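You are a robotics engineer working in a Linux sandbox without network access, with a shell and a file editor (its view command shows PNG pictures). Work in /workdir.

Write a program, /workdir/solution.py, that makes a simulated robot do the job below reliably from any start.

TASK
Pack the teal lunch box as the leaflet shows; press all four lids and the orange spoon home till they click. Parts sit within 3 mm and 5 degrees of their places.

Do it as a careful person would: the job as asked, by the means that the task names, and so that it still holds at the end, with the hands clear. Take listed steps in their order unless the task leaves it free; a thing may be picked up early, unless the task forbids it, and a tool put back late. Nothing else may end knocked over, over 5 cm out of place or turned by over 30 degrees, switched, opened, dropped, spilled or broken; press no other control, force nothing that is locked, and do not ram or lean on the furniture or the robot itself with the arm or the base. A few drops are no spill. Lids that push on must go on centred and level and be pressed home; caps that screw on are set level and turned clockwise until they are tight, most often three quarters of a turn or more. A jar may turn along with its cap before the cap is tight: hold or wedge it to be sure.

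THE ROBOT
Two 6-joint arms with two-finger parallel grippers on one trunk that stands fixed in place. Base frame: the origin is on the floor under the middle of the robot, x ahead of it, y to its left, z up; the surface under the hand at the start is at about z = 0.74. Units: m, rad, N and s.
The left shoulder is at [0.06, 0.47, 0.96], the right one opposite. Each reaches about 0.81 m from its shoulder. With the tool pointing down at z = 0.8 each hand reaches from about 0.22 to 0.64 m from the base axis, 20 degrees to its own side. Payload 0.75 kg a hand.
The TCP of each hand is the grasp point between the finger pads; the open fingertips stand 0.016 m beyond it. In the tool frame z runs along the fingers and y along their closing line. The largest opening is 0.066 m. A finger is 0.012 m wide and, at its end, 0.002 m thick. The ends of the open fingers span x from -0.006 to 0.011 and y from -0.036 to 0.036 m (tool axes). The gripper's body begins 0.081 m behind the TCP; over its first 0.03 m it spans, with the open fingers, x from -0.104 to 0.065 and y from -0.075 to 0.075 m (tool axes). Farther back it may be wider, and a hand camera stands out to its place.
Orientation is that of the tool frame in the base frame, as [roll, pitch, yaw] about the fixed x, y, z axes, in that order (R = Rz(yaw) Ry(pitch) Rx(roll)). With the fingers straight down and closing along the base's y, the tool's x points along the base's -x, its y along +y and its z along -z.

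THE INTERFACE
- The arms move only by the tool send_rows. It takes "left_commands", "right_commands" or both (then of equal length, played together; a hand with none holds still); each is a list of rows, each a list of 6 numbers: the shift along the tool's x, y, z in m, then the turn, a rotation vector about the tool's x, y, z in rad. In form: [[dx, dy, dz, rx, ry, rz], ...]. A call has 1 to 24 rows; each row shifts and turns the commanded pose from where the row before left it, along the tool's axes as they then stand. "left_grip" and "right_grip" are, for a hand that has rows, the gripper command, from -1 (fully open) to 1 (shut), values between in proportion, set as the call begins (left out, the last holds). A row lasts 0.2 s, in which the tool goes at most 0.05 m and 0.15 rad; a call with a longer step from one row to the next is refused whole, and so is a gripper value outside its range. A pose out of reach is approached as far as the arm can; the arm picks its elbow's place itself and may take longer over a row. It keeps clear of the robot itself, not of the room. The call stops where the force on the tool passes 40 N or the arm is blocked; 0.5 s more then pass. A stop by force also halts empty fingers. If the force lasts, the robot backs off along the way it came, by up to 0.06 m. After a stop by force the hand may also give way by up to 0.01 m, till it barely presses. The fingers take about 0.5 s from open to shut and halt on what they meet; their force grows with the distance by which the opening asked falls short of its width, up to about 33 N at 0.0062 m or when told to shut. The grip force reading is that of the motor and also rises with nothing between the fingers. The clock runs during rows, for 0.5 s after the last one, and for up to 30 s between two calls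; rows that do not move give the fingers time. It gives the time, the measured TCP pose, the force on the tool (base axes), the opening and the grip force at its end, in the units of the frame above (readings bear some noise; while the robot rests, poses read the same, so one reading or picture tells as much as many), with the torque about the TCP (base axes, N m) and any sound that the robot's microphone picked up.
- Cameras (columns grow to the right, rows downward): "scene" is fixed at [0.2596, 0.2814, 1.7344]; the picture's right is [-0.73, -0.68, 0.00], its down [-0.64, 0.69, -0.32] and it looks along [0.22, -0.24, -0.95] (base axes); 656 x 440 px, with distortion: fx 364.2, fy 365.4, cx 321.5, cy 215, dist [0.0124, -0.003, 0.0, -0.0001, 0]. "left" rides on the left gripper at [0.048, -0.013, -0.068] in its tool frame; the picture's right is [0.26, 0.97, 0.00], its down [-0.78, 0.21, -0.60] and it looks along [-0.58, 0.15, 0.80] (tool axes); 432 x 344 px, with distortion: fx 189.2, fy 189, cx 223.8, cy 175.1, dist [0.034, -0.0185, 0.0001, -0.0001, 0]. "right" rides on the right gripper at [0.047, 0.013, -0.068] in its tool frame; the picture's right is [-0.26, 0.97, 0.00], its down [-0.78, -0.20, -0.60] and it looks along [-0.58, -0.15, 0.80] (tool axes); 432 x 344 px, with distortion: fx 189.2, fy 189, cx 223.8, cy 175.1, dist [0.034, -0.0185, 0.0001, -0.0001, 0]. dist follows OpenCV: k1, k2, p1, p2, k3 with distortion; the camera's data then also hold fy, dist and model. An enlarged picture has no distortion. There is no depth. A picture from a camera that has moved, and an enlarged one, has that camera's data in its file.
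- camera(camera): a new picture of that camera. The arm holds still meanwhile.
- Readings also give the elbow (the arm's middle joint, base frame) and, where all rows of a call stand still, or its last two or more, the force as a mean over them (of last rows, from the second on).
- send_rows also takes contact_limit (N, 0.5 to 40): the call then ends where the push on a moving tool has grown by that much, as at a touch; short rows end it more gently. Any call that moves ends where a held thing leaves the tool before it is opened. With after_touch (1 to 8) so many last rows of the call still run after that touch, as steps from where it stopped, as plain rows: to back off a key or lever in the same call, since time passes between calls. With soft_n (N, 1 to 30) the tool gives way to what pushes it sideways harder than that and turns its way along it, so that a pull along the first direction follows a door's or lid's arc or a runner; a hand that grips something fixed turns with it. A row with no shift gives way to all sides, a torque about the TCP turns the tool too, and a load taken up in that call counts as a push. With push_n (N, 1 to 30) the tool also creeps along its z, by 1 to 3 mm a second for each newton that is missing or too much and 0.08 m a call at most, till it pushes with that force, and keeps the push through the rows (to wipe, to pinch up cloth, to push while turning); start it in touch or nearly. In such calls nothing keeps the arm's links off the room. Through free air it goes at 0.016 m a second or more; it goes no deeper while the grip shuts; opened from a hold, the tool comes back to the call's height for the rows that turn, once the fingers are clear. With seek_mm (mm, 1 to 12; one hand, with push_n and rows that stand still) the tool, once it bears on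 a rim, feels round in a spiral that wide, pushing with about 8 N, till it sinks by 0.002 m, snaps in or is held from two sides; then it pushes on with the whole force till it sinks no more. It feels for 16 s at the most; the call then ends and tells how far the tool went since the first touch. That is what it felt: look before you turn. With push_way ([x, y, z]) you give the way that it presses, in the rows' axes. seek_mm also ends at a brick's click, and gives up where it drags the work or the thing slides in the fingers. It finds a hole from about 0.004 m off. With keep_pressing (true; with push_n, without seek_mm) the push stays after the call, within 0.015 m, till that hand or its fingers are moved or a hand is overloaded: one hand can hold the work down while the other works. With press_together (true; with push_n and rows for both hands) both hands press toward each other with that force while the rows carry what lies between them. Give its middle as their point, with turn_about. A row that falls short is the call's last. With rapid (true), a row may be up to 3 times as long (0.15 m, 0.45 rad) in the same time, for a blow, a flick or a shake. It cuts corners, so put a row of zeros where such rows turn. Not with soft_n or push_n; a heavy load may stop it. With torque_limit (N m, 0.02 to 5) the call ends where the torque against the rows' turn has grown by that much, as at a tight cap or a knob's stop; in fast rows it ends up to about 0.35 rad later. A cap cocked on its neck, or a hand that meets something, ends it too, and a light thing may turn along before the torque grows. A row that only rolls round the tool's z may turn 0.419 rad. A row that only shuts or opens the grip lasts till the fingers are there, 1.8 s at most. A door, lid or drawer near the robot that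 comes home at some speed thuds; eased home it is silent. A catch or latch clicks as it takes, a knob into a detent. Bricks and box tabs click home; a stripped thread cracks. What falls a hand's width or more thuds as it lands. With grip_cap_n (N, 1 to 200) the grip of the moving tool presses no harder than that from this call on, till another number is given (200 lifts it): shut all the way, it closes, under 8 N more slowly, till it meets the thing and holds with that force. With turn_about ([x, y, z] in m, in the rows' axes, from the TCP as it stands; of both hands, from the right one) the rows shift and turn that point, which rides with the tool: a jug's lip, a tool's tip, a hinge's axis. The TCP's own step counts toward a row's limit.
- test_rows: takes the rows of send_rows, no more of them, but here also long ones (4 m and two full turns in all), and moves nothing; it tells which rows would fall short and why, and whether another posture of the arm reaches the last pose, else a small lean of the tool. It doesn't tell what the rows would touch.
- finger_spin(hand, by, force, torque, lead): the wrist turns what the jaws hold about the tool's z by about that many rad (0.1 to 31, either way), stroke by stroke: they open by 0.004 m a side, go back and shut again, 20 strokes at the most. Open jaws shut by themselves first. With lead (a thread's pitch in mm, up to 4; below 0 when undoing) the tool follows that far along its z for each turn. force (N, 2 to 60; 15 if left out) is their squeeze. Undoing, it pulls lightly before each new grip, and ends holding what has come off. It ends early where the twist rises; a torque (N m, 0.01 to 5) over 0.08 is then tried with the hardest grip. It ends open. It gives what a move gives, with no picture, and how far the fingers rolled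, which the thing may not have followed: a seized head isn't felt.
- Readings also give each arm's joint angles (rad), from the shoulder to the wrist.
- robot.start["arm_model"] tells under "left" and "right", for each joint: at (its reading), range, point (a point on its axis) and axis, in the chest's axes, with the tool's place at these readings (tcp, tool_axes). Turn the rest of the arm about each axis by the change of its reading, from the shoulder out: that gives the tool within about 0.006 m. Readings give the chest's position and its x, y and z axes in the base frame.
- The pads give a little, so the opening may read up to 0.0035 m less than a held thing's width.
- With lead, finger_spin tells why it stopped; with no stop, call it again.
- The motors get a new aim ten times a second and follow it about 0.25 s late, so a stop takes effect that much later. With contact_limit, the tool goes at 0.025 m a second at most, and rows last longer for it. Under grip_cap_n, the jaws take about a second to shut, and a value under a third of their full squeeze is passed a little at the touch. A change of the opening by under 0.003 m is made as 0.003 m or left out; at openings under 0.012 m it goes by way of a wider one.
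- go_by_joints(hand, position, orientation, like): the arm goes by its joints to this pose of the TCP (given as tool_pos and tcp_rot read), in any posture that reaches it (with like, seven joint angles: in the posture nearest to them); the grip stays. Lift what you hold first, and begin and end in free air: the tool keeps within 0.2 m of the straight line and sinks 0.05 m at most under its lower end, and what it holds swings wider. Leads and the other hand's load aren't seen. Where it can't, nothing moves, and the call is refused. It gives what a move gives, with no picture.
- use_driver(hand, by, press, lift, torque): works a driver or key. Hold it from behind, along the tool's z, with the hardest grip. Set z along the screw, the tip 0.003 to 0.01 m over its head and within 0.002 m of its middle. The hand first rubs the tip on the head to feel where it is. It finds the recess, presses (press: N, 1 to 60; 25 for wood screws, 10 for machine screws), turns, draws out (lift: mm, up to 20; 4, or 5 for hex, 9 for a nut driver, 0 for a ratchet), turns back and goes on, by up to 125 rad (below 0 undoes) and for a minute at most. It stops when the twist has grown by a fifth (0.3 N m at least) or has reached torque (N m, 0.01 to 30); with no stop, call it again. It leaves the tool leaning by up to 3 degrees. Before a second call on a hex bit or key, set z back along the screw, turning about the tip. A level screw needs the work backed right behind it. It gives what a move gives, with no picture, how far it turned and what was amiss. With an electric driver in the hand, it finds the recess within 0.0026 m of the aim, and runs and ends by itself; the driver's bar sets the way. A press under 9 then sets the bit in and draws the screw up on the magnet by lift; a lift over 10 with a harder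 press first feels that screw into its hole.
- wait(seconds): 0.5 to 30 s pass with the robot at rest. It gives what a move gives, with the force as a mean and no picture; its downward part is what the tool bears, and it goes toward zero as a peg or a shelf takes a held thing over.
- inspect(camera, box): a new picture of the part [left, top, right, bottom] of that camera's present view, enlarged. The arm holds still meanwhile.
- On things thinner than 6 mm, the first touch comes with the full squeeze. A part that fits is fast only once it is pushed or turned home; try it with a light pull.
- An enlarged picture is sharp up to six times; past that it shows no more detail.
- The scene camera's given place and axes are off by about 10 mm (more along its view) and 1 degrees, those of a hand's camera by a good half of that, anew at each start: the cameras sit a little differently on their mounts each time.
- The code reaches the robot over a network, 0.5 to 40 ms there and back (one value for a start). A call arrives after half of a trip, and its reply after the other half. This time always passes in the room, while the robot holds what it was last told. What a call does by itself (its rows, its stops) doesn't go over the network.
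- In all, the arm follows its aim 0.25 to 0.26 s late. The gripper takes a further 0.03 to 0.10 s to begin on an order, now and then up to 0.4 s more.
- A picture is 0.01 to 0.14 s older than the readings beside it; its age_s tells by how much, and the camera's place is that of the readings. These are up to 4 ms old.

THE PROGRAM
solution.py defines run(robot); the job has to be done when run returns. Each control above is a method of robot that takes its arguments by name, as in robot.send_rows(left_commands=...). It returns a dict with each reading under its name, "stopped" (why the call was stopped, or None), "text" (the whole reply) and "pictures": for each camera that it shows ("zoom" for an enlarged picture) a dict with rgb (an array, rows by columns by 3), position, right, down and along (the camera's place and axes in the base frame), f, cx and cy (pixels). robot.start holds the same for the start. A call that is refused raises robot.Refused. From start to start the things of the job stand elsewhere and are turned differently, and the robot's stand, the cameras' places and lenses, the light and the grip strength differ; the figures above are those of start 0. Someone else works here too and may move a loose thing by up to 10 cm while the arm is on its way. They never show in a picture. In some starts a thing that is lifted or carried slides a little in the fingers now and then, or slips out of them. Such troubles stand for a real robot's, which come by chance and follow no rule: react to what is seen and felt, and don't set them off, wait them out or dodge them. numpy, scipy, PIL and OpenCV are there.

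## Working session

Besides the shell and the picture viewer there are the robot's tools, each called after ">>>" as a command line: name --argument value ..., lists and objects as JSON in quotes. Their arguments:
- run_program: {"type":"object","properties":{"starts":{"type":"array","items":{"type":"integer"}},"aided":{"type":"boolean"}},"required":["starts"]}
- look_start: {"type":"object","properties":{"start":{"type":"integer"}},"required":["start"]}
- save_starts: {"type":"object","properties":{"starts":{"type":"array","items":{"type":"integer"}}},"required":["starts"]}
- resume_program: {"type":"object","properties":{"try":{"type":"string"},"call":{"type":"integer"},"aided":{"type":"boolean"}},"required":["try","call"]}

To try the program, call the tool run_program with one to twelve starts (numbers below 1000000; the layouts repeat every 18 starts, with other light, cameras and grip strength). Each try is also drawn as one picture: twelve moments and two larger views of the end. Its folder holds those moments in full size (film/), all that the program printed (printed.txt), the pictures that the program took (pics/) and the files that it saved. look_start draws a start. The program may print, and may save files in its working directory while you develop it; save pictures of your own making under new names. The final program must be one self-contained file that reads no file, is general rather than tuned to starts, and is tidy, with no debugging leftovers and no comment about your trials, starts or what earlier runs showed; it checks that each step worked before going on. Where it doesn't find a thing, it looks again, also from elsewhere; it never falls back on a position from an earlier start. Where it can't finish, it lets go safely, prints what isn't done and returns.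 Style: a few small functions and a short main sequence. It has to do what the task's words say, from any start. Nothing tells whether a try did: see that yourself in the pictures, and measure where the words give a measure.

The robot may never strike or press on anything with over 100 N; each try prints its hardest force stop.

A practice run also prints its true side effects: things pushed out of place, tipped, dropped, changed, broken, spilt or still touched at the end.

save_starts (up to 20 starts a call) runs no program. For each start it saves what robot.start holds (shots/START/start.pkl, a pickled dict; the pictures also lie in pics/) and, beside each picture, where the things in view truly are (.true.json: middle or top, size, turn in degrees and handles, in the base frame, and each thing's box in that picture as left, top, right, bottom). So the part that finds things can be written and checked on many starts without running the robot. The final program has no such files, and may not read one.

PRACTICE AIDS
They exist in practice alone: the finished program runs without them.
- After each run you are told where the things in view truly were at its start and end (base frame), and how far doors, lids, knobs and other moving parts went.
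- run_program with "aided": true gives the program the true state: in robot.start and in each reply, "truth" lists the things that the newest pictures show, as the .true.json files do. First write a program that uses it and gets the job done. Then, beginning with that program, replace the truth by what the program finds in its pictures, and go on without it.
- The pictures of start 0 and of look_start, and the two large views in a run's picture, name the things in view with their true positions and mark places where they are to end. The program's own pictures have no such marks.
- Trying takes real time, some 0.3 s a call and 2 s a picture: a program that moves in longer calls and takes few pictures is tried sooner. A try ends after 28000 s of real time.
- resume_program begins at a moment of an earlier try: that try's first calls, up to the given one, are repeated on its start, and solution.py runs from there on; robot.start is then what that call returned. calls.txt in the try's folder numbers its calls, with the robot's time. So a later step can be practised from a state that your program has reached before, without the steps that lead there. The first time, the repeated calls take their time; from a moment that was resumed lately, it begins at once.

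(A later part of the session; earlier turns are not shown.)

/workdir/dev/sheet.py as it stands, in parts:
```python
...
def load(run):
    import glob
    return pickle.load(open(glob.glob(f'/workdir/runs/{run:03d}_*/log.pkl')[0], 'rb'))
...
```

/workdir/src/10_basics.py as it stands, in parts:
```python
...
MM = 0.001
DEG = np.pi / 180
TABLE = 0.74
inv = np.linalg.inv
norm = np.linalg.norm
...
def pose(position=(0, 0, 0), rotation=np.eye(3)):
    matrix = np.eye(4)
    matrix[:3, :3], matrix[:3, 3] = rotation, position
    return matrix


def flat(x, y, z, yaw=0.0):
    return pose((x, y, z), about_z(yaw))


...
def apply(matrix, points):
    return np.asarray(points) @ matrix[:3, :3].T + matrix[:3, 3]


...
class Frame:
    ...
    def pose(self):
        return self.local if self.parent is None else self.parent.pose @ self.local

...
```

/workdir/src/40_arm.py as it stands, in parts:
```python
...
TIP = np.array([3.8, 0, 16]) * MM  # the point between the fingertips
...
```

View /workdir/pics/a.png

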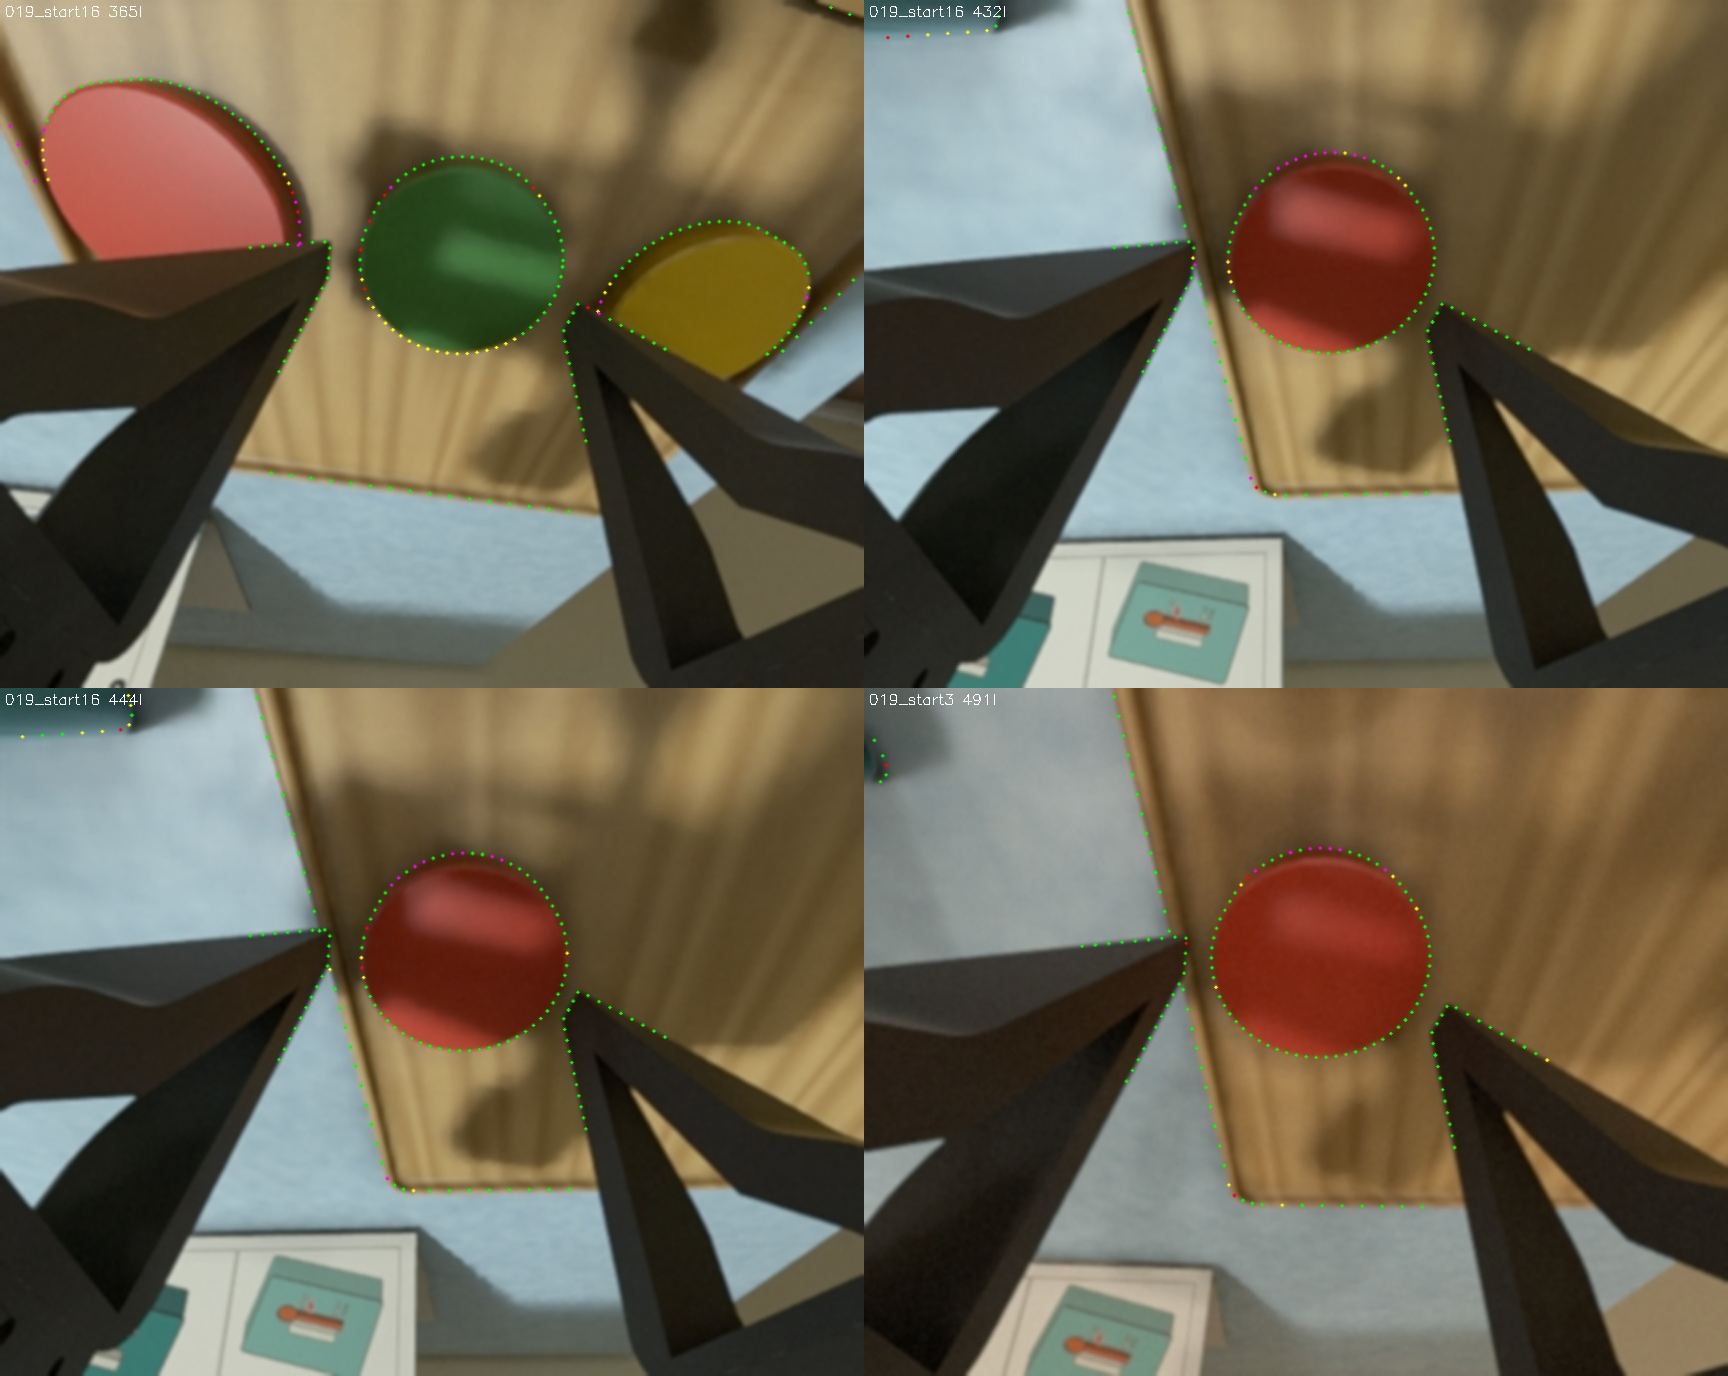

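```bash
cd /workdir; ./lg 019_start3 590 660 | cut -c1-200; ./lg 019_start5 455 500 | cut -c1-200; ./lg 019_start4 410 430 | cut -c1-200;  ./lg 019_start7 372 398 | cut -c1-200
```

```text
607 look l [0.2 -0.4 0.5 -0.5 0.4 -0.6] r [0.1 0.1 0.4 -0.1 0.1 0] tealunbox:.85/204 yelpotlid:.50/107
607  in box [85.9 60.4 72.4 0.9 -6.3 59] tilt [19] map-true [0.5 0.1 4]
607 SLID [-1.4 0.1 3.2 -0.1 -11.5 0]
607 look l [0.1 0.1 0 0 0 -0.1] r [0 -0.1 0.4 -0.1 0.1 0] tealunbox:.84/205 yelpotlid:.91/104
607  in box [86.9 61.7 69 7.3 -16.7 58.9] tilt [19] map-true [0.9 0.4 0.4]
625 look l [-1.6 -2.1 0 -0.1 0 0.6] r [-0.1 0.2 -0.4 0 0 0] tealunbox:.79/177 yelpotlid:.95/105
625  in box [36.9 8.3 51.5 -0.8 -1 59] tilt [2] map-true [-0.3 0 0.1]
630 lower False [-20.6 24.2 8.4 -2.9 -2.3 0.3]
632 look l [-0.7 -0.3 0.4 0.3 -0.7 -0.1] r [0.1 -0.1 0 0 0.1 0] tealunbox:.91/188 yelpotlid:.76/90
632  in box [51.6 41.9 44.2 1.4 -3.9 63.1] tilt [2] map-true [-0.2 -0.3 0.8]
632 TROUBLE yellow pot lid: the yellow pot lid did not go down on to its seat
633 deliver yellow pot lid
633 choose_seat -> (180, np.float64(0)) cpu 0
637 look l [0 3.7 0.1 0.3 0.2 0.1] r [0.1 0 0.6 0.1 0 0] tealunbox:.37/175 yelpotlid:.95/100
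637  in box [90.1 48.5 97.1 18.1 6.2 -109.2] tilt [18] map-true [8.6 -1.3 1.5]
637 choose_seat -> (180, np.float64(0)) cpu 0
648 !! {'stopped': 'stopped in row 6 (left hand): the held thing left the tool; the commanded pose is now the measured one', 'stopped in row 6 (left hand)': 'the held thing left the tool; the commande
648 TROUBLE yellow pot lid: the left arm was stopped: stopped in row 6 (left hand): the held thing left the tool; the commanded pose is now the measured one
650 take_stock
653 look l [-1.3 0.6 3 -0.4 -0.2 0.2] tealunbox:.75/141
654 look s [0.1 0.3 2.4 0 0 0.1] tealunbox:.97/187
655 look s [0.1 0.2 -4.2 0 0 0] tealunbox:.95/78
656 look s [0 -0.1 -1.6 0 0 0] tealunbox:.89/71
656 find_again yellow pot lid
657 look s [-0.2 -0.2 6.1 0 0 0] tealunbox:.97/138
657 seek -> True cpu 0.5
657 choose_stand -> (array([422.6, 116.3]), -85, None) cpu 1
657 fetch yellow pot lid
657 TROUBLE yellow pot lid: no grip reaches both the thing and its place
659 choose_stand -> (array([422.6, 116.3]), -85, None) cpu 1
659 fetch yellow pot lid
659 TROUBLE yellow pot lid: no grip reaches both the thing and its place
461 look l [0.1 0 -0.2 -0.1 0 0] r [0 -0.1 -0.3 0 0 0] tealunbox:.77/124 yelpotlid:.72/105
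461  in box [71.8 48.3 47 4.6 -9.2 58.9] tilt [9] map-true [-0.3 0.8 0.5]
470 look l [1.1 1.5 -0.5 -0.1 0.1 0.1] r [-0.1 -0.1 -0.1 0 0 0] tealunbox:.76/137 yelpotlid:.35/100
470  in box [65.6 48.8 48.8 -0.3 -0.6 59.2] tilt [20] map-true [0.2 0.7 -0.6]
470 SLID [-1.5 0 0.8 0.2 -21.9 0]
470 look l [0.1 0.1 -0.1 0 0 0] r [0 -0.1 -0.1 0 0 0] tealunbox:.81/128 yelpotlid:.70/96
470  in box [66.4 50.4 48.8 10.1 -19.9 58.6] tilt [20] map-true [0 0.6 -1]
488 look l [0.4 0.9 -2.3 0.1 0 0.2] r [0.1 0.1 -0.1 0 0 0] tealunbox:.79/154 yelpotlid:.90/102
488  in box [31.2 15.3 50.4 0.8 -0.3 58.9] tilt [2] map-true [0.7 0 0]
490 lower False [-28 38.4 15.2 -0.2 -1 -0.1]
492 look l [0.2 0.1 0.2 -0.1 0.1 0] r [-0.1 -0.1 0 0 0 0] tealunbox:.79/153 yelpotlid:.93/103
492  in box [34.2 17.4 50.2 0.9 -0.7 58.9] tilt [2] map-true [0.8 -0.3 -0.2]
492 TROUBLE yellow pot lid: the yellow pot lid did not go down on to its seat
493 deliver yellow pot lid
493 TROUBLE yellow pot lid: its place can't be reached as it is held
494 put_back yellow pot lid
494 deliver yellow pot lid
494 choose_seat -> (-30, np.float64(0)) cpu 0
497 look l [-1.5 1.5 -1.1 -0.1 -0.7 -0.6] r [0.1 0 0.1 0.1 0.2 0] tealunbox:.74/92 yelpotlid:.94/98
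497  in box [-339.9 95.6 43.8 0.4 -0.9 79.1] tilt [1] map-true [0.8 1.6 -0.6]
497 choose_seat -> (-30, np.float64(0)) cpu 0
412 look l [0.4 0.3 0 0.2 0.1 0.2] r [0.1 -0.5 0 0.1 0.1 0] tealunbox:.68/182 grepotlid:.62/93
412  in box [-70.8 49 63.5 0.5 -2.1 60.3] tilt [2] map-true [0.5 -1.3 0.1]
419 look l [-0.2 0.4 -0.2 -0.3 -0.1 -0.1] r [0.3 0.2 0 -0.1 0.1 0] tealunbox:.70/188 grepotlid:.49/90
419  in box [-72 47.2 53.3 0.2 -1.9 60.5] tilt [16] map-true [-0.4 -1 2.9]
419 SLID [-1 0 2.3 0.2 -11.8 0]
419 look l [0.2 0.4 -0.1 -0.1 0 0] r [-0.1 -0.2 0 -0.1 0.1 0] tealunbox:.70/187 grepotlid:.71/95
419  in box [-71.3 48.6 50.9 6.7 -13.3 60.1] tilt [16] map-true [-0.4 -0.6 0.3]
429 look l [-0.1 -1.5 0 -0.2 -0.4 0] r [-0.1 0.1 0.1 0 0 -0.1] tealunbox:.71/206 grepotlid:.82/85
429  in box [-69.6 45.1 39.4 0.9 -1.7 59.4] tilt [4] map-true [0.1 0.5 1]
373 look l [1.8 0.8 0.2 -0.1 -0.4 -0.2] r [-0.3 0 0.1 0 0 0] tealunbox:.76/198 grepotlid:.85/99
373  in box [-67.5 47.2 87 1.2 -0.6 -60.6] tilt [1] map-true [0.1 0.5 0.6]
373 choose_seat -> (45, np.float64(0)) cpu 0
378 look l [-1.1 -0.7 -0.8 -0.1 0.1 -0.3] r [0.2 0.4 0.1 -0.1 0 0.1] tealunbox:.74/191 grepotlid:.77/99
378  in box [-69 43 63.5 -1.2 -2.6 -60.7] tilt [3] map-true [0.3 0.6 0.1]
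382 look l [-0.1 0.1 0.3 0 0 -0.1] r [0.1 0.1 0.2 -0.1 0 0] tealunbox:.77/169 grepotlid:.85/93
382  in box [-68.5 44.2 47.4 -0.3 -1.1 -59.4] tilt [1] map-true [0.1 -0.4 0]
384 lower True [0.4 -0.4 2.4 0 0 0.8]
386 look l [-0.1 0.1 0.1 0 0 0] r [0 0.1 0.3 0 0 0] tealunbox:.76/161 grepotlid:.61/79
386  in box [-68.6 42.8 37 0.7 0.2 -59.4] tilt [1] map-true [0 -0.9 -0.3]
386 SLID [-0.2 0.3 -2 0.6 7.5 0]
386 look l [0.2 -0.1 -0.1 0 0 0] r [-0.2 0.2 0.3 0 0.1 0.1] tealunbox:.76/160 grepotlid:.71/74
386  in box [-68.2 42.6 39 3.6 7.7 -59.4] tilt [1] map-true [0.8 -1.6 1.5]
389 press [-0.1 0.6 0 0.4 -0.4 -0.4] -0.2:3 -0.6:8 0:1
396 look l [0.6 0.2 0.2 0.1 -0.2 0.3] r [-0.2 -0.4 0.2 0.1 0 -0.1] tealunbox:.76/213 grepotlid:.67/80
396 END green pot lid [1.3 2.6 8] true [-68.6 43.6 14] yaw -26 tilt [0] map-true [0.2 -0.9 1.5]
396 TROUBLE green pot lid: the green pot lid does not sit right
398 choose_stand -> (array([413.5, 11.2]), -1, None) cpu 1.2
398 fetch green pot lid
398 choose_grip -> ('[0 0 2.5] [0 0 0]', '5] [0 0 0]') cpu 0.1
```

```bash
cd /workdir; ./lg 019_start5 600 720 | cut -c1-200; ./lg 019_start13 520 640 | cut -c1-200
```

```text
600 look l [0.3 0.1 0.1 0.1 0 0.1] r [-0.1 -0.1 0.1 0 0 0] tealunbox:.87/157 yelpotlid:.62/103
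600  in box [71.1 50.1 63.8 1.6 -1.6 58.3] tilt [1] map-true [-0.1 0.2 0.4]
604 look l [0.2 -0.1 -0.4 -0.2 0.1 0] r [0 -0.1 -0.1 0 0 0] tealunbox:.82/144 yelpotlid:.78/101
604  in box [70.4 48.1 46.2 -0.7 -0.5 59.2] tilt [1] map-true [0.9 0.7 -0.1]
606 lower False [0.1 -2 5.8 -0.6 0.3 0.2]
608 look l [0.1 0.2 -0.3 0.1 -0.1 -0.1] r [-0.1 -0.1 0.1 0 0 0] tealunbox:.82/136 yelpotlid:.80/85
608  in box [72.1 48.8 40.5 0.7 -2 59.1] tilt [1] map-true [0.5 0.9 0.1]
611 press [-1.6 2.1 -1.2 0.1 0.7 0.9] -1.4:6 -1.5:9 -1.2:2
618 look l [-0.7 -0.1 0.7 0.1 0.1 0.1] r [0.1 0 -0.2 0 0 0] tealunbox:.84/189 yelpotlid:.74/99
618 END yellow pot lid [2.7 4.5 2.7] true [70.6 45.6 16] yaw 9 tilt [6] map-true [0 0.3 1.4]
618 tamp yellow pot lid
619 grip l 0 -> 0 24.5
625 lower True [-0.6 0.1 2 0 -0.2 -0.2]
628 !! {'heard': 'snap'} ['heard: snap']
629 press [-0.6 4.4 -0.7 -0.1 1.3 1.5] -0.4:5 -0.8:9 -1:13* -0.9:2
633 look l [0 0 0.2 0 -0.1 0] r [0 0 -0.1 0 0 0] tealunbox:.88/188 yelpotlid:.75/88
633 END yellow pot lid [0 0 0] clicked true [70.5 46.6 13] yaw 13 tilt [0] map-true [1.1 1.9 -0.1]
633 choose_stand -> (array([407, 7.3]), -95, None) cpu 1
633 fetch foil burrito
633 choose_grip -> ('[0 0 17] [0 24 0]', '.] [0 24 0]') cpu 0.1
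636 look l [3.6 -7.3 -3.1 -0.7 2.4 -1.1] tealunbox:.69/47 foibur:.71/48 foibur:.58/49
645 look l [-0.4 -1.1 -1.1 -0.4 0.3 0] tealunbox:.84/27 foibur:.80/61 foibur:.54/52
651 lower True [0.3 0.1 0.1 0.3 -0.3 -0.2]
652 grip l 0 -> 37.1 6.3
653 deliver foil burrito
653 choose_seat -> (180, np.float64(0)) cpu 0
657 look l [-0.7 -0.8 -2.2 0 -0.8 0.3] r [0.2 0.4 0.2 0 0.1 0] tealunbox:.80/159 foibur:.54/103 foibur:.53/10
657  in box [-61.4 -58.3 79.7 -3 -0.2 -179.4] tilt [2, 3] map-true [4.5 -0.1 3.8]
657 choose_seat -> (180, np.float64(0)) cpu 0
662 look l [0.1 0 0.4 -0.1 0.2 0.2] r [0 0.2 0.2 -0.1 0.1 0] tealunbox:.80/145 foibur:.53/103
662  in box [-53.9 -56.6 58.5 -0.3 0.6 179.6] tilt [2, 2] map-true [4.5 0 4.6]
668 look l [0.3 0.1 -0.3 0 0 0.1] r [-0.1 0 0.1 0 0.1 0] tealunbox:.79/147 foibur:.53/101 foibur:.43/11
668  in box [-51.8 -53.1 59.2 -3.9 -4 179.6] tilt [2, 6] map-true [4.2 -0.7 4.3]
674 lower True [-0.5 -0.8 1.8 -0.1 0.2 -0.7]
676 look l [1.4 3.2 -3 0.3 -0.1 0.2] r [-0.2 -0.3 0 -0.1 0 0] tealunbox:.85/176 foibur:.72/71
676  in box [-56.7 -53.5 5.1 0.1 -0.2 -180] tilt [2, 3] map-true [-0.1 0.8 1.2]
679 creep 3 [2.5 -0.4 2.5]
681 look l [0 0.4 0.2 0 0 0] r [0 -0.2 0 0 0 0] tealunbox:.85/178 foibur:.77/72
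681  in box [-53.4 -51.8 9 -0.9 -0.6 179.8] tilt [2, 3] map-true [-0.8 0.8 1.1]
684 creep 3 [-0.6 -2.1 -1]
686 look l [0.1 0.1 -0.1 -0.1 0 -0.1] r [0 -0.1 0.1 0 0 0] tealunbox:.85/174 foibur:.76/70
686  in box [-51 -54.1 5.5 -0.6 -0.2 179] tilt [2, 4] map-true [-0.5 0.4 1.6]
693 look l [-0.1 -1.3 1 0 0.5 0] r [0 0.1 0 0.1 0 0] tealunbox:.77/213 foibur:.77/71 foibur:.49/38
693 END foil burrito [4.5 1.9 0.8] true [-56 -51.1 -7] yaw 179 tilt [2, 2] map-true [1 1 2.3]
693 TROUBLE foil burrito: the foil burrito does not sit right
695 choose_stand -> (array([406.8, 6.8]), -95, None) cpu 0.8
695 fetch foil burrito
695 choose_grip -> ('[0.1 -4.2 16.2] [-11.8 -23.3 0.7]', '[-12 -24 0]') cpu 0.1
699 look l [1.2 1.5 0.8 0.1 0 -0.3] tealunbox:.69/85 foibur:.62/60
703 look l [-0.1 0.5 -0.1 -0.1 0 -0.1] tealunbox:.87/81 foibur:.67/54
706 lower False [-3.5 -3.6 27.5 -1.4 -0.4 -1.2]
706 TROUBLE foil burrito: the fingers met something on their way down to the foil burrito
708 choose_stand -> (array([406.6 , 6.6]), -95, None) cpu 0.8
708 fetch foil burrito
708 choose_grip -> ('[0.1 -4.8 16] [-11.8 -23.3 1.1]', '[-12 -24 0]') cpu 0.1
711 look l [-0.8 0 0.7 0.2 -0.1 0.1] tealunbox:.68/83 foibur:.65/61
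715 look l [-0.2 0.4 -0.5 -0.1 -0.2 -0.1] tealunbox:.87/83 foibur:.66/55
717 lower False [-3.1 -2.7 27.2 -1.6 -1 -1.1]
717 TROUBLE foil burrito: the fingers met something on their way down to the foil burrito
719 choose_stand -> (array([408.9, 6.2]), -95, None) cpu 0.9
719 fetch foil burrito
719 choose_grip -> ('[0.1 -4.7 16] [-11.8 -23.3 1]', '[-12 -24 0]') cpu 0.1
523 lower True [0 0.4 0.8 -0.4 -0.2 -0.7]
525 look l [0 0.1 0.2 -0.2 0.2 0.1] r [-0.3 -0.4 0.2 0.1 0.1 0] tealunbox:.79/133 foibur:.67/72
525  in box [-53.9 -53.7 8.3 -0.2 -2.6 0.8] tilt [2, 2] map-true [-0.8 0.7 0.4]
528 creep 3 [-1.6 0.7 -2]
530 look l [0.1 0.1 0.3 0 0 0] r [0 -0.1 0 0 0 0] tealunbox:.76/127 foibur:.70/69
530  in box [-53.3 -55.8 4.6 -0.7 -2.5 0.6] tilt [2, 2] map-true [-1 0.8 0.7]
533 creep 3 [0.5 0.3 0.6]
535 look l [-0.1 0.1 -0.2 0 0 -0.1] r [0.1 -0.1 0 0 0 0] tealunbox:.78/134 foibur:.66/71
535  in box [-52.8 -54.3 6.6 -0.8 -2.8 0.8] tilt [2, 2] map-true [-0.8 0.4 0.7]
542 look l [0.9 0.9 0.7 0.3 0.2 -0.1] r [0.1 -0.1 0.1 0 0 0.1] tealunbox:.77/243 foibur:.80/78
542 END foil burrito [1.2 0 0] true [-51.9 -54.5 -7] yaw 0 tilt [2, 2] map-true [-0.9 1.4 0.4]
542 choose_stand -> (array([430.7, 61.6]), -85, None) cpu 0.6
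542 fetch foil burrito
542 choose_grip -> ('[0 0 17] [0 20 0]', '.] [0 20 0]') cpu 0.1
545 look l [-0.2 -3.7 -7.4 0.3 -0.2 -0.2] tealunbox:.66/43 foibur:.94/59
557 look l [0 1.6 -0.4 -0.4 -0.4 0] tealunbox:.74/15 foibur:.94/63
564 lower True [1.3 -0.9 1.1 -1.1 0 2.3]
565 grip l 0 -> 36.1 4.9
566 deliver foil burrito
566 choose_seat -> (0, np.float64(10.2)) cpu 0
569 look l [2.6 2 -1.3 0.2 -1 0.8] r [-0.3 0.1 0.3 -0.1 0.1 0] tealunbox:.72/213 foibur:.65/40 foibur:.74/87
569  in box [-61 -5.8 78.4 2.1 1.8 1.6] tilt [12, 2] map-true [-0.7 1.4 0.5]
569 choose_seat -> (0, np.float64(6.1)) cpu 0
576 look l [0 -0.3 0.1 0.1 0.1 -0.1] r [0 0 0.1 0 0 0] tealunbox:.74/221 foibur:.60/38 foibur:.69/90
576  in box [-52.6 -11.5 59.2 -0.2 0.1 0.2] tilt [10, 2] map-true [-0.5 2 0.3]
582 look l [0.2 -0.2 0.2 0 -0.1 0.1] r [-0.1 0 -0.5 -0.1 0 0] tealunbox:.71/226 foibur:.79/38 foibur:.79/91
582  in box [-51.4 -9.7 59.8 2 -3.5 1.4] tilt [13, 2] map-true [-0.6 1.1 0.8]
587 lower True [1.8 1.2 0.3 0.3 0.1 1.3]
589 look l [0.7 -0.6 0.3 0 0.1 -0.1] r [-0.1 0 -0.1 0 0 0] tealunbox:.76/138 foibur:.54/17 foibur:.64/71
589  in box [-53 -8.4 13.3 0 0.3 1.2] tilt [10, 2] map-true [0.9 1.9 1.4]
592 creep 3 [1.4 -0.3 0.8]
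594 look l [-0.1 0 -0.2 0 0.1 0] r [0.1 0 -0.4 0 0 0] tealunbox:.77/138 foibur:.55/18 foibur:.61/69
594  in box [-53 -9.7 13 -0.1 0.3 1.1] tilt [10, 2] map-true [1 1.6 1.1]
601 look l [0.3 0.6 0.2 -0.1 0 0] r [-0.1 -0.1 0.2 0 0.1 0] tealunbox:.71/234 foibur:.67/44 foibur:.60/81
601 END foil burrito [3.8 3.5 1.8] true [-54.6 -6.2 -7] yaw 0 tilt [2, 2] map-true [0.6 -0.9 3.9]
601 TROUBLE foil burrito: the foil burrito does not sit right
603 choose_stand -> (array([431.4, 61.4]), -85, None) cpu 0.6
603 fetch foil burrito
603 choose_grip -> ('[-0.5 -3.7 25.7] [-1.9 20.3 -0.3]', '9] [0 20 0]') cpu 0.1
606 look l [0 -0.2 0.1 0 0.1 0] tealunbox:.73/105 foibur:.66/21 foibur:.62/51
611 look l [0 0 0 0 0 -0.1] tealunbox:.81/107 foibur:.66/28 foibur:.59/53
615 lower True [1 0.3 0.7 -0.1 -0.2 -0.3]
616 grip l 0 -> 23 3.9
616 TROUBLE foil burrito: the fingers did not close on the foil burrito as they should
618 choose_stand -> (array([431.6, 61.2]), -85, None) cpu 0.7
618 fetch foil burrito
618 choose_grip -> ('[-0.5 -3.8 25.6] [-1.9 20.3 -0.5]', '9] [0 20 0]') cpu 0.1
621 look l [-0.2 0.1 0.1 0.1 0 0.1] tealunbox:.75/106 foibur:.63/24 foibur:.64/54
625 look l [-0.2 -0.2 0.1 0 -0.1 0] tealunbox:.82/105 foibur:.74/31 foibur:.59/52
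636 lower True [1.5 -0.3 0.8 -0.3 -0.1 -0.2]
637 grip l 0 -> 17.4 3.9
637 TROUBLE foil burrito: the fingers did not close on the foil burrito as they should
639 choose_stand -> (array([432.1, 61.7]), -85, None) cpu 0.6
639 fetch foil burrito
639 choose_grip -> ('[-0.5 -2.9 25.7] [-1.9 20.3 -0.6]', '9] [0 20 0]') cpu 0.1
```

```bash
cd /workdir; cat >> dev/w.py <<'EOF'
def follow(run, lo, hi, side, name, near=None):
    """the true pose of a thing in the box after each call, beside the read fingertips"""
    L = pickle.load(open(f'/workdir/runs/{run}/log.pkl', 'rb')); first = None; box = None
    for i in range(hi):
        nm, kw, r, _ = L[i]; T = r.get('truth') or []
        box = next((x for x in T if x['name'] == 'teal lunch box'), box)
        if i < lo - 1 or nm != 'send_rows': continue
        B = flat(*box['centre'][:2], TABLE, box['yaw'] * DEG); A = B[:3, :3]
        tip = apply(pose(r[side + '_tool_pos'], Rotation.from_euler('xyz', r[side + '_tcp_rot']).as_matrix()), TIP)
        if first is None: first = tip
        c = sorted((x for x in T if x['name'] == name), key=lambda x: norm(tip[:2] - x['centre'][:2]))[:1]
        print(i + 1, len(kw.get(side + '_commands', [])), 'tip', (tip - first) @ A / MM, 'w %.1f' % (r[side + '_grip_width'] / MM), 'F', np.array(r[side + '_force']) @ A, *[f"thing {apply(inv(B), x['centre']) / MM} {x['yaw'] - box['yaw']:.0f} t{x.get('tilt')}" for x in c], 'box', box['centre'][:2])
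EOF
./p <<'EOF'
from w import *
follow('019_start5',670,692,'left','foil burrito')
print();follow('019_start13',558,600,'left','foil burrito')
L=pickle.load(open('runs/019_start13/log.pkl','rb')); print([x for x in L[0][2]['truth'] if x['name'] in('foil burrito','mandarin','blue ice pack')])
EOF
```

```text
670 2 tip [0. 0. 0.] w 37.1 F [-3.69 -4.11 -0.9 ] thing [-56.64 -54.22  54.  ] 180 t4 box [0.406, 0.01]
671 2 tip [ 0.08  1.07 -9.2 ] w 37.1 F [-2.72 -3.8  -0.2 ] thing [-56.75 -53.22  44.  ] 180 t4 box [0.406, 0.01]
672 2 tip [ -0.14   0.61 -19.78] w 37.1 F [-3.99 -5.05 -0.9 ] thing [-57.64 -54.32  34.  ] 180 t3 box [0.406, 0.01]
673 2 tip [  0.3    0.8  -27.76] w 37.1 F [-2.24 -3.55 -0.7 ] thing [-56.75 -53.22  26.  ] 180 t3 box [0.406, 0.01]
674 1 tip [  0.24   0.62 -31.64] w 36.7 F [-3.86 -5.33  1.5 ] thing [-56.64 -54.22  22.  ] 180 t3 box [0.406, 0.01]
677 2 tip [  0.54   0.65 -31.64] w 36.7 F [-4.35 -4.58  1.9 ] thing [-56.64 -54.22  22.  ] 180 t3 box [0.406, 0.01]
678 2 tip [  3.81  -1.03 -31.54] w 37.1 F [-3.6  -3.09  0.8 ] thing [-53.45 -55.89  22.  ] 179 t3 box [0.406, 0.01]
679 2 tip [  3.86   2.5  -27.87] w 37.1 F [ 0.92 -0.1  -2.7 ] thing [-52.77 -52.81  26.  ] 180 t3 box [0.406, 0.01]
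682 2 tip [  1.85  -2.54 -31.84] w 37.1 F [-1.1  -0.02  2.7 ] thing [-55.33 -57.1   22.  ] 179 t4 box [0.406, 0.01]
683 2 tip [  3.11  -2.32 -31.74] w 37.1 F [-3.09 -4.05 -0.5 ] thing [-54.34 -56.99  22.  ] 179 t4 box [0.406, 0.01]
684 2 tip [  6.4   -0.51 -31.36] w 37.1 F [-2.14 -2.64 -1.6 ] thing [-50.57 -54.59  22.  ] 179 t4 box [0.406, 0.01]
687 2 tip [  5.48  -0.94 -31.55] w 37.1 F [ 2.3   2.05 -0.8 ] thing [-51.46 -55.68  22.  ] 179 t4 box [0.406, 0.01]
688 3 tip [  5.24  -0.86 -31.56] w 37.1 F [ 2.4   1.06 -1.4 ] thing [-51.46 -55.68  22.  ] 179 t4 box [0.406, 0.01]
689 4 tip [  2.16   2.9  -21.32] w 37.1 F [ 4.42  4.79 -3.1 ] thing [-54.86 -52.02  33.  ] 179 t5 box [0.406, 0.01]
690 6 tip [ 0.41  1.74 19.4 ] w 37.1 F [ 1.25  0.53 -2.  ] thing [-55.75 -53.12  74.  ] 179 t5 box [0.406, 0.01]
691 3 tip [ 0.78  2.19 22.4 ] w 65.9 F [ 0.52 -0.15 -0.9 ] thing [-55.96 -51.13  22.  ] 179 t2 box [0.406, 0.01]

558 5 tip [0. 0. 0.] w 65.5 F [-1.05 -2.13  0.7 ] thing [-329.84   71.18   22.  ] -6 t2 box [0.423, 0.065]
559 4 tip [-1.49  3.31  1.07] w 65.5 F [-0.67 -0.96  2.2 ] thing [-329.84   71.18   22.  ] -6 t2 box [0.423, 0.065]
560 4 tip [0.17 0.67 2.55] w 65.5 F [ 0.9   1.44 -2.  ] thing [-329.84   71.18   22.  ] -6 t2 box [0.423, 0.065]
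561 11 tip [ -0.93   1.68 -11.89] w 65.5 F [-1.51 -1.5   1.  ] thing [-329.84   71.18   22.  ] -6 t2 box [0.423, 0.065]
562 3 tip [ -2.12   1.82 -11.88] w 46.5 F [-1.77 -2.38  0.9 ] thing [-329.84   71.18   22.  ] -6 t2 box [0.423, 0.065]
563 2 tip [ -2.     2.11 -11.78] w 46.5 F [-0.92 -1.74  0.3 ] thing [-329.84   71.18   22.  ] -6 t2 box [0.423, 0.065]
564 2 tip [ -0.15   1.73 -11.78] w 46.5 F [0.03 0.4  1.3 ] thing [-329.84   71.18   22.  ] -6 t2 box [0.423, 0.065]
565 9 tip [  0.22   1.17 -13.  ] w 36.1 F [-0.66  0.65  2.6 ] thing [-328.84   71.11   22.  ] -6 t2 box [0.423, 0.065]
566 7 tip [ 1.2  -0.5  13.08] w 34.2 F [-0.16 -0.79 -3.1 ] thing [-327.91   70.04   44.  ] -3 t10 box [0.423, 0.065]
567 15 tip [273.32 -82.96  61.98] w 34.2 F [-2.75 -0.61  0.1 ] thing [-59.69  -7.86  96.  ] 2 t12 box [0.423, 0.065]
570 5 tip [278.53 -85.13  55.31] w 34.2 F [ 3.6   1.35 -2.5 ] thing [-53.85 -10.27  89.  ] 0 t11 box [0.423, 0.065]
571 4 tip [278.2  -87.43  54.36] w 34.2 F [ 1.13  0.32 -2.5 ] thing [-54.06 -13.26  88.  ] 0 t11 box [0.423, 0.065]
572 10 tip [275.63 -88.29  41.05] w 34.2 F [-2.65 -2.02 -0.7 ] thing [-57.12 -14.05  75.  ] 1 t10 box [0.423, 0.065]
573 5 tip [281.27 -86.41  57.75] w 34.2 F [ 0.71  0.15 -2.8 ] thing [-50.92 -11.48  91.  ] 1 t11 box [0.423, 0.065]
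574 10 tip [280.85 -87.5   42.83] w 34.2 F [-3.42 -1.67  0.  ] thing [-52.06 -13.4   77.  ] 1 t10 box [0.423, 0.065]
577 5 tip [276.97 -83.68  55.68] w 34.2 F [ 3.33  1.77 -2.1 ] thing [-54.71  -8.2   89.  ] 1 t15 box [0.423, 0.065]
578 6 tip [277.89 -86.67  53.89] w 34.2 F [ 2.78  2.41 -2.6 ] thing [-53.92 -11.27  87.  ] 1 t13 box [0.423, 0.065]
579 6 tip [278.85 -87.9   54.6 ] w 34.2 F [ 4.12  1.62 -2.3 ] thing [-52.99 -12.33  88.  ] 1 t14 box [0.423, 0.065]
580 12 tip [280.05 -86.64  43.27] w 34.2 F [-2.71 -2.92 -0.1 ] thing [-51.92 -11.41  77.  ] 1 t13 box [0.423, 0.065]
583 2 tip [280.73 -85.11  33.94] w 34.2 F [-2.68 -2.52 -0.8 ] thing [-50.85 -10.48  68.  ] 1 t12 box [0.423, 0.065]
584 2 tip [278.76 -84.9   24.26] w 34.2 F [-3.35 -0.67 -0.4 ] thing [-52.85 -10.34  58.  ] 2 t12 box [0.423, 0.065]
585 2 tip [279.07 -85.36  14.14] w 34.2 F [-2.88 -1.1  -0.1 ] thing [-52.85 -10.34  48.  ] 2 t11 box [0.423, 0.065]
586 2 tip [279.22 -85.33   5.12] w 34.2 F [-2.68 -2.42  0.8 ] thing [-52.85 -10.34  39.  ] 2 t11 box [0.423, 0.065]
587 2 tip [278.71 -85.17  -3.65] w 34.2 F [-2.39 -1.24  0.5 ] thing [-53.85 -10.27  30.  ] 1 t10 box [0.423, 0.065]
590 3 tip [276.3  -86.88  -6.46] w 34.2 F [-0.04  0.81 -0.4 ] thing [-55.98 -12.12  28.  ] 1 t10 box [0.423, 0.065]
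591 3 tip [280.68 -87.34  -3.37] w 34.2 F [-0.67  0.45 -2.1 ] thing [-51.99 -12.4   31.  ] 1 t10 box [0.423, 0.065]
592 3 tip [278.82 -86.09  -3.85] w 34.2 F [ 2.06  0.76 -2.1 ] thing [-53.92 -11.27  30.  ] 1 t10 box [0.423, 0.065]
595 2 tip [278.3  -83.53  -2.87] w 34.2 F [ 0.11  0.19 -0.9 ] thing [-53.78  -9.27  31.  ] 1 t11 box [0.423, 0.065]
596 3 tip [278.46 -83.74  -2.77] w 38.1 F [-1.37 -0.91  0.2 ] thing [-54.57  -6.21  22.  ] 0 t2 box [0.423, 0.065]
597 4 tip [277.3  -88.56   9.93] w 38.1 F [ 3.17  2.28 -0.6 ] thing [-54.57  -6.21  22.  ] 0 t2 box [0.423, 0.065]
598 4 tip [276.57 -88.38  26.95] w 38.1 F [-1.43 -0.4  -2.1 ] thing [-54.57  -6.21  22.  ] 0 t2 box [0.423, 0.065]
599 3 tip [277.58 -88.1   28.45] w 66.1 F [ 0.33  0.48 -2.2 ] thing [-54.57  -6.21  22.  ] 0 t2 box [0.423, 0.065]
[{'name': 'foil burrito', 'centre': [0.471, 0.399, 0.762], 'size': [0.104, 0.036, 0.036], 'yaw': -92.0, 'tilt': 0, 'foot_top_z': [0.744, 0.78]}, {'name': 'foil burrito', 'centre': [0.396, 0.402, 0.762], 'size': [0.104, 0.036, 0.036], 'yaw': -92.0, 'tilt': 0, 'foot_top_z': [0.744, 0.78]}, {'name': 'blue ice pack', 'centre': [0.388, 0.309, 0.766], 'size': [0.072, 0.02, 0.045], 'yaw': -154.0, 'tilt': 0, 'foot_top_z': [0.744, 0.789]}, {'name': 'mandarin', 'centre': [0.469, 0.286, 0.762], 'size': [0.05, 0.05, 0.037], 'yaw': -2.0, 'tilt': 0, 'foot_top_z': [0.744, 0.781]}]
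```

```bash
cd /workdir; ./lg 019_start5 845 915 | cut -c1-200;./lg 019_start4 715 850 | cut -c1-220;  ./p <<'EOF'
from w import *
follow('019_start5',868,888,'left','blue ice pack')
EOF
```

```text
848 look l [-0.4 0.5 -0.1 0.1 0.2 0] tealunbox:.92/74 bluicepac:.77/65
850 lower True [0.8 0.8 2.8 0 -0.1 0]
853 creep 3 [0.2 -0.3 0.1]
854 grip l 0 -> 19.1 31.6
855 deliver blue ice pack
855 choose_seat -> (0, np.float64(6)) cpu 0
858 look l [-0.5 -0.8 1 -0.1 0.5 -0.3] r [0.2 0.2 -0.4 -0.1 -0.1 0] tealunbox:.78/187 bluicepac:.88/116
858  in box [19.4 -33.4 88.2 0.4 0.1 90.6] tilt [1] map-true [-0.5 -0.4 0.8]
858 choose_seat -> (0, np.float64(7.7)) cpu 0
864 look l [0 0.3 -0.7 -0.1 -0.1 -0.2] r [0.1 -0.1 0 0 0 0] tealunbox:.72/147 bluicepac:.89/117
864  in box [22 -34.2 54.3 -0.3 -0.9 90.1] tilt [0] map-true [-0.5 -0.7 0.9]
874 look l [-0.1 -0.1 0.1 0 -0.1 -0.1] r [0.1 0 -0.1 0 0 0] tealunbox:.72/140 bluicepac:.89/115
874  in box [22.9 -32.3 54.9 -0.7 -2.9 89.6] tilt [3] map-true [0 -0.2 0.4]
879 lower True [-0.6 -0.3 -0.5 0.3 0.3 -0.2]
881 look l [0.2 0.2 -0.8 0.5 -0.4 0.1] r [0 -0.1 0 0.1 0 0] tealunbox:.75/119 bluicepac:.60/63
881  in box [21.9 -32.8 13.3 0.2 0.9 90] tilt [1] map-true [-0.8 -0.1 0.9]
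888 look l [-0.6 -0.1 0.9 -0.5 0.1 -0.1] r [0.2 0 0.2 0 0 0] tealunbox:.77/154 bluicepac:.88/62
888 END blue ice pack [2.5 0 1.5] true [22.5 -29.6 -3] yaw -90 tilt [0] map-true [-0.2 -0.5 0.9]
888 TROUBLE blue ice pack: the blue ice pack does not sit right
890 choose_stand -> (array([431.1, -0.9]), -99, None) cpu 0.7
890 fetch blue ice pack
890 choose_grip -> ('[0 0 48] [-24 0 0]', '[-24 0 0]') cpu 0.1
893 look l [0.2 0.2 -0.6 0.1 0 0] tealunbox:.76/50 bluicepac:.58/44
899 look l [-0.1 -0.1 0 0 -0.1 0] tealunbox:.74/53 bluicepac:.62/54
901 lower True [1.4 0.4 0.4 -0.5 -0.5 -0.6]
902 grip l 0 -> 0 24.2
902 TROUBLE blue ice pack: the fingers did not close on the blue ice pack as they should
904 choose_stand -> (array([431, -1.2]), -99, None) cpu 0.6
904 fetch blue ice pack
904 choose_grip -> ('[0 0 48] [-24 0 0]', '[-24 0 0]') cpu 0.1
907 look l [0.1 0 -0.1 -0.1 -0.1 0] tealunbox:.75/51 bluicepac:.70/43
910 look l [0 0 0.2 0.1 0.1 0] tealunbox:.73/53 bluicepac:.67/54
912 lower True [-1.3 0.4 1 -0.3 -0.3 0.1]
913 grip l 0 -> 0 24.7
913 TROUBLE blue ice pack: the fingers did not close on the blue ice pack as they should
915 choose_stand -> (array([430.7, -1]), -99, None) cpu 0.6
915 fetch blue ice pack
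915 choose_grip -> ('[0 0 48] [-24 0 0]', '[-24 0 0]') cpu 0.1
715 look l [1.8 -0.7 -1.9 0.5 0 0.7] bluicepac:.86/47
724 look l [0.1 -0.4 0.7 0.1 0 0] bluicepac:.86/55
726 lower True [2.1 -0.6 -0.2 0.2 0.1 0.1]
729 creep 3 [0 0.8 1]
730 grip l 0 -> 19 27.4
731 !! {'stopped': 'stopped in row 5 (left hand): the held thing left the tool; the commanded pose is now the measured one', 'stopped in row 5 (left hand)': 'the held thing left the tool; the commanded pose is now the me
731 TROUBLE blue ice pack: the left arm was stopped: stopped in row 5 (left hand): the held thing left the tool; the commanded pose is now the measured one
733 take_stock
735 look l [1.6 0.8 1.7 0 0 0.5] tealunbox:.72/152
736 look s [0.3 0.4 -1.4 0 0 -0.1] tealunbox:.95/125
737 look s [0.2 0.4 -14.5 0 0 0] tealunbox:.94/58
738 look s [-0.2 -0.3 11.8 0 0 0] tealunbox:.85/23
738 find_again blue ice pack
739 look s [-0.1 -0.2 2.1 0 0 0] tealunbox:.95/93
739 seek -> True cpu 0.8
739 choose_stand -> (array([339.1, 125.6]), -83, None) cpu 0.5
739 fetch blue ice pack
739 choose_grip -> ('[0 0 37] [0 0 0]', '.] [0 0 0]') cpu 0.1
742 look l [-2.5 -3.2 2.6 0 0.5 0.1] bluicepac:.86/46
746 look l [-0.1 0.1 -1.2 0.1 -0.3 0.1] bluicepac:.87/56
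750 lower True [0 -0.3 -0.2 0.3 0 -0.4]
751 grip l 0 -> 19 27.7
752 deliver blue ice pack
752 choose_seat -> (0, np.float64(6)) cpu 0
755 look l [0.3 -0.1 0.2 -0.1 0.9 -0.1] r [1 -3.1 -0.5 0.1 0.1 0.1] tealunbox:.71/216 bluicepac:.86/98
755  in box [17.4 -35.8 84.1 -0.1 1.8 90.4] tilt [1] map-true [0.4 -0.3 0.7]
755 choose_seat -> (0, np.float64(6.5)) cpu 0
759 look l [-0.1 0.1 0.1 0.2 -0.1 0.2] r [0 0 0.1 0 0 0] tealunbox:.72/203 bluicepac:.83/99
759  in box [19.4 -32.6 54.1 0.6 0.1 90.2] tilt [0] map-true [-0.1 -0.4 0.7]
770 look l [0.2 0.1 0 0.1 -0.1 0.1] r [-0.1 0 0 0 0 0] tealunbox:.70/202 bluicepac:.87/99
770  in box [23.2 -30.9 54.2 -1.1 -4.3 90.4] tilt [5] map-true [0 -0.2 0.7]
775 lower True [0.3 0.7 0.3 0 0 0.2]
777 look l [0.1 -0.5 -0.5 -0.2 -0.3 0.1] r [0 0.1 0 0 0 0] tealunbox:.73/170 bluicepac:.71/61
777  in box [22 -31.9 11.9 -0.2 -0.8 90.1] tilt [1] map-true [-0.1 -0.6 -0.5]
784 look l [-0.1 0.3 0.2 0.1 0.2 0] r [-0.2 -0.1 0.5 -0.1 0 0] tealunbox:.69/198 bluicepac:.80/67
784 END blue ice pack [0.4 0 0] true [21.8 -31.4 -3] yaw 91 tilt [0] map-true [0.3 -0.7 0.9]
784 choose_stand -> (array([338.6, 127]), -84, None) cpu 0.6
784 fetch mandarin
784 choose_grip -> ('[0 0 15] [-12 0 0]', '[-12 0 0]') cpu 0.1
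787 look l [-1.7 0.1 0.9 -0.4 0.3 -0.4] man:.90/46
792 look l [0.5 -0.2 -0.6 0.1 -0.3 0.1] man:.86/62
794 lower True [-0.4 0.2 -1.3 -0.1 -0.1 0.5]
795 grip l 0 -> 47.1 3.4
796 deliver mandarin
796 choose_seat -> (-15, np.float64(7.2)) cpu 0
799 look l [2 3.1 2.2 -0.4 0.4 -0.3] r [0 0 -0.3 0.1 -0.1 0] tealunbox:.68/190 man:.70/118
799  in box [66.9 -32.9 85.4 -1.9 -0.3 -15.2] tilt [2] map-true [-0.1 -0.1 1]
799 choose_seat -> (-15, np.float64(8.3)) cpu 0
805 look l [0.1 0.3 -0.8 -0.1 -0.2 0.1] r [-0.1 -0.2 0.1 0.1 0 0] tealunbox:.65/145 man:.70/119
805  in box [75.1 -31.8 57.4 -0.2 -1.9 -14.4] tilt [1] map-true [-0.7 -0.7 1]
811 look l [-0.2 0.3 0 -0.1 0 0] r [0.2 0.1 -0.3 0 0.1 0] tealunbox:.67/143 man:.75/120
811  in box [74.8 -32.8 60.2 2.1 -3.8 -14.2] tilt [3] map-true [-0.4 -0.4 -0.2]
816 look l [0.1 0.1 -0.1 0.1 0 0] r [0 -0.1 -0.1 0 0 0] tealunbox:.68/138 man:.69/121
816  in box [76 -32 60.9 2.3 -3.1 -15.4] tilt [4] map-true [-1.2 -0.5 0.4]
821 lower True [0.3 -0.1 0 -0.5 0 -0.4]
823 look l [0.3 -0.6 0 0.4 0.2 0] r [-0.2 0.1 0.1 0.1 -0.1 0] tealunbox:.62/104 man:.59/75
823  in box [76.8 -32.8 14.7 -0.1 0 -15.4] tilt [5] map-true [0.7 -0.6 -0.7]
824 creep 1 [-0.4 -0.7 0.3]
826 look l [0.3 -0.3 -0.2 0.1 -0.1 0] r [-0.2 0.1 -0.1 0 -0.1 0] tealunbox:.65/102 man:.58/74
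826  in box [76.4 -32.9 14.8 -0.4 -0.4 -15.3] tilt [5] map-true [1.2 -0.8 -0.6]
833 look l [-0.2 0.1 0.4 -0.2 -0.1 -0.1] r [0.1 0 -0.1 0 0 0] tealunbox:.69/157 man:.67/86
833 END mandarin [0.6 0 0] true [73.1 -31.8 -7] yaw 0 tilt [0] map-true [1.6 -1 0.9]
835 look l [0.4 -0.1 -0.8 0 -0.1 -0.3] tealunbox:.70/156 man:.79/20
838 look s [-0.3 0.9 -1.7 0 0 -0.2] l [-0.2 -0.7 -0.1 0 0.1 0] r [1.1 -0.3 -1.3 0.1 0.2 0] tealunbox:.78/460 man:.70/111
838 REVIEW foibur 1.3 true [-54 -54.6 -7] yaw 0 tilt [2, 2] map-true [-0.1 1.3 0.4]; foibur 2.1 true [-54 -54.6 -7] yaw 0 tilt [2, 2] map-true [2 44.9 0.4]; bluicepac 0.5 true [21.8 -31.4 -3] yaw 91 tilt [0] map-true [0.
838 choose_stand -> (array([339.1, 126.3]), -84, None) cpu 0.4
838 fetch lunch box lid
838 choose_grip -> ('[15 0 14.8] [-35 0 180]', '[-35 0 180]') cpu 0.1
841 look r [2.3 0.5 0.8 2 -0.1 0.8] tealunbox:.48/73 lunboxlid:.91/127
850 look r [0.3 0.1 0 -0.1 0.1 -0.1] tealunbox:.48/73 lunboxlid:.77/150
868 11 tip [0. 0. 0.] w 19.1 F [-1.61 -1.81 -0.1 ] thing [ 23.8  -31.34  77.  ] 270 t3 box [0.43, 0.001]
869 5 tip [-4.02 -1.62 11.01] w 19.1 F [ 3.82  3.11 -1.9 ] thing [ 20.21 -34.01  88.  ] 270 t3 box [0.43, 0.001]
870 5 tip [-4.42 -1.2  10.9 ] w 19.1 F [ 4.33  4.22 -2.1 ] thing [ 20.04 -33.02  88.  ] 270 t3 box [0.43, 0.001]
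871 11 tip [ 1.1  -0.72 -0.11] w 19.1 F [-4.48 -2.82 -0.5 ] thing [ 25.14 -33.14  77.  ] 270 t3 box [0.43, 0.001]
872 11 tip [-1.53 -0.37 -0.02] w 19.1 F [-2.75 -1.7  -0.2 ] thing [ 22.01 -32.67  77.  ] 270 t3 box [0.43, 0.001]
875 2 tip [-2.04  0.28 -9.35] w 19.1 F [-2.93 -2.95  0.  ] thing [ 21.83 -31.69  68.  ] 270 t2 box [0.43, 0.001]
876 2 tip [ -1.83  -0.02 -18.98] w 19.1 F [-3.92 -3.13 -0.4 ] thing [ 22.01 -32.67  58.  ] 270 t1 box [0.43, 0.001]
877 2 tip [ -0.98  -0.08 -27.48] w 19.1 F [-3.25 -2.3   0.  ] thing [ 22.99 -32.5   50.  ] 270 t1 box [0.43, 0.001]
878 2 tip [ -0.12   0.46 -36.1 ] w 19.1 F [-2.94 -2.35  0.1 ] thing [ 22.82 -31.52  41.  ] 270 t0 box [0.43, 0.001]
879 1 tip [ -0.63  -0.21 -41.22] w 19.1 F [-3.68 -3.9  -0.2 ] thing [ 22.01 -32.67  36.  ] 270 t1 box [0.43, 0.001]
882 2 tip [ -0.08   1.53 -40.6 ] w 19.1 F [ 1.11  1.21 -1.5 ] thing [ 22.65 -30.53  36.  ] 270 t0 box [0.43, 0.001]
883 3 tip [ -1.16   2.17 -40.5 ] w 23.0 F [ 0.81  0.04 -0.5 ] thing [ 22.47 -29.55  27.  ] 270 t0 box [0.43, 0.0]
884 4 tip [ -1.88   1.18 -26.88] w 23.0 F [ 3.78  2.19 -1.3 ] thing [ 22.47 -29.55  26.  ] 270 t0 box [0.43, 0.0]
885 3 tip [  1.47   3.72 -12.75] w 23.0 F [-0.21 -0.54 -0.9 ] thing [ 22.47 -29.55  26.  ] 270 t0 box [0.43, 0.0]
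886 3 tip [  2.07   4.05 -12.15] w 65.9 F [ 0.65  0.32 -1.  ] thing [ 22.47 -29.55  26.  ] 270 t0 box [0.43, 0.0]
```

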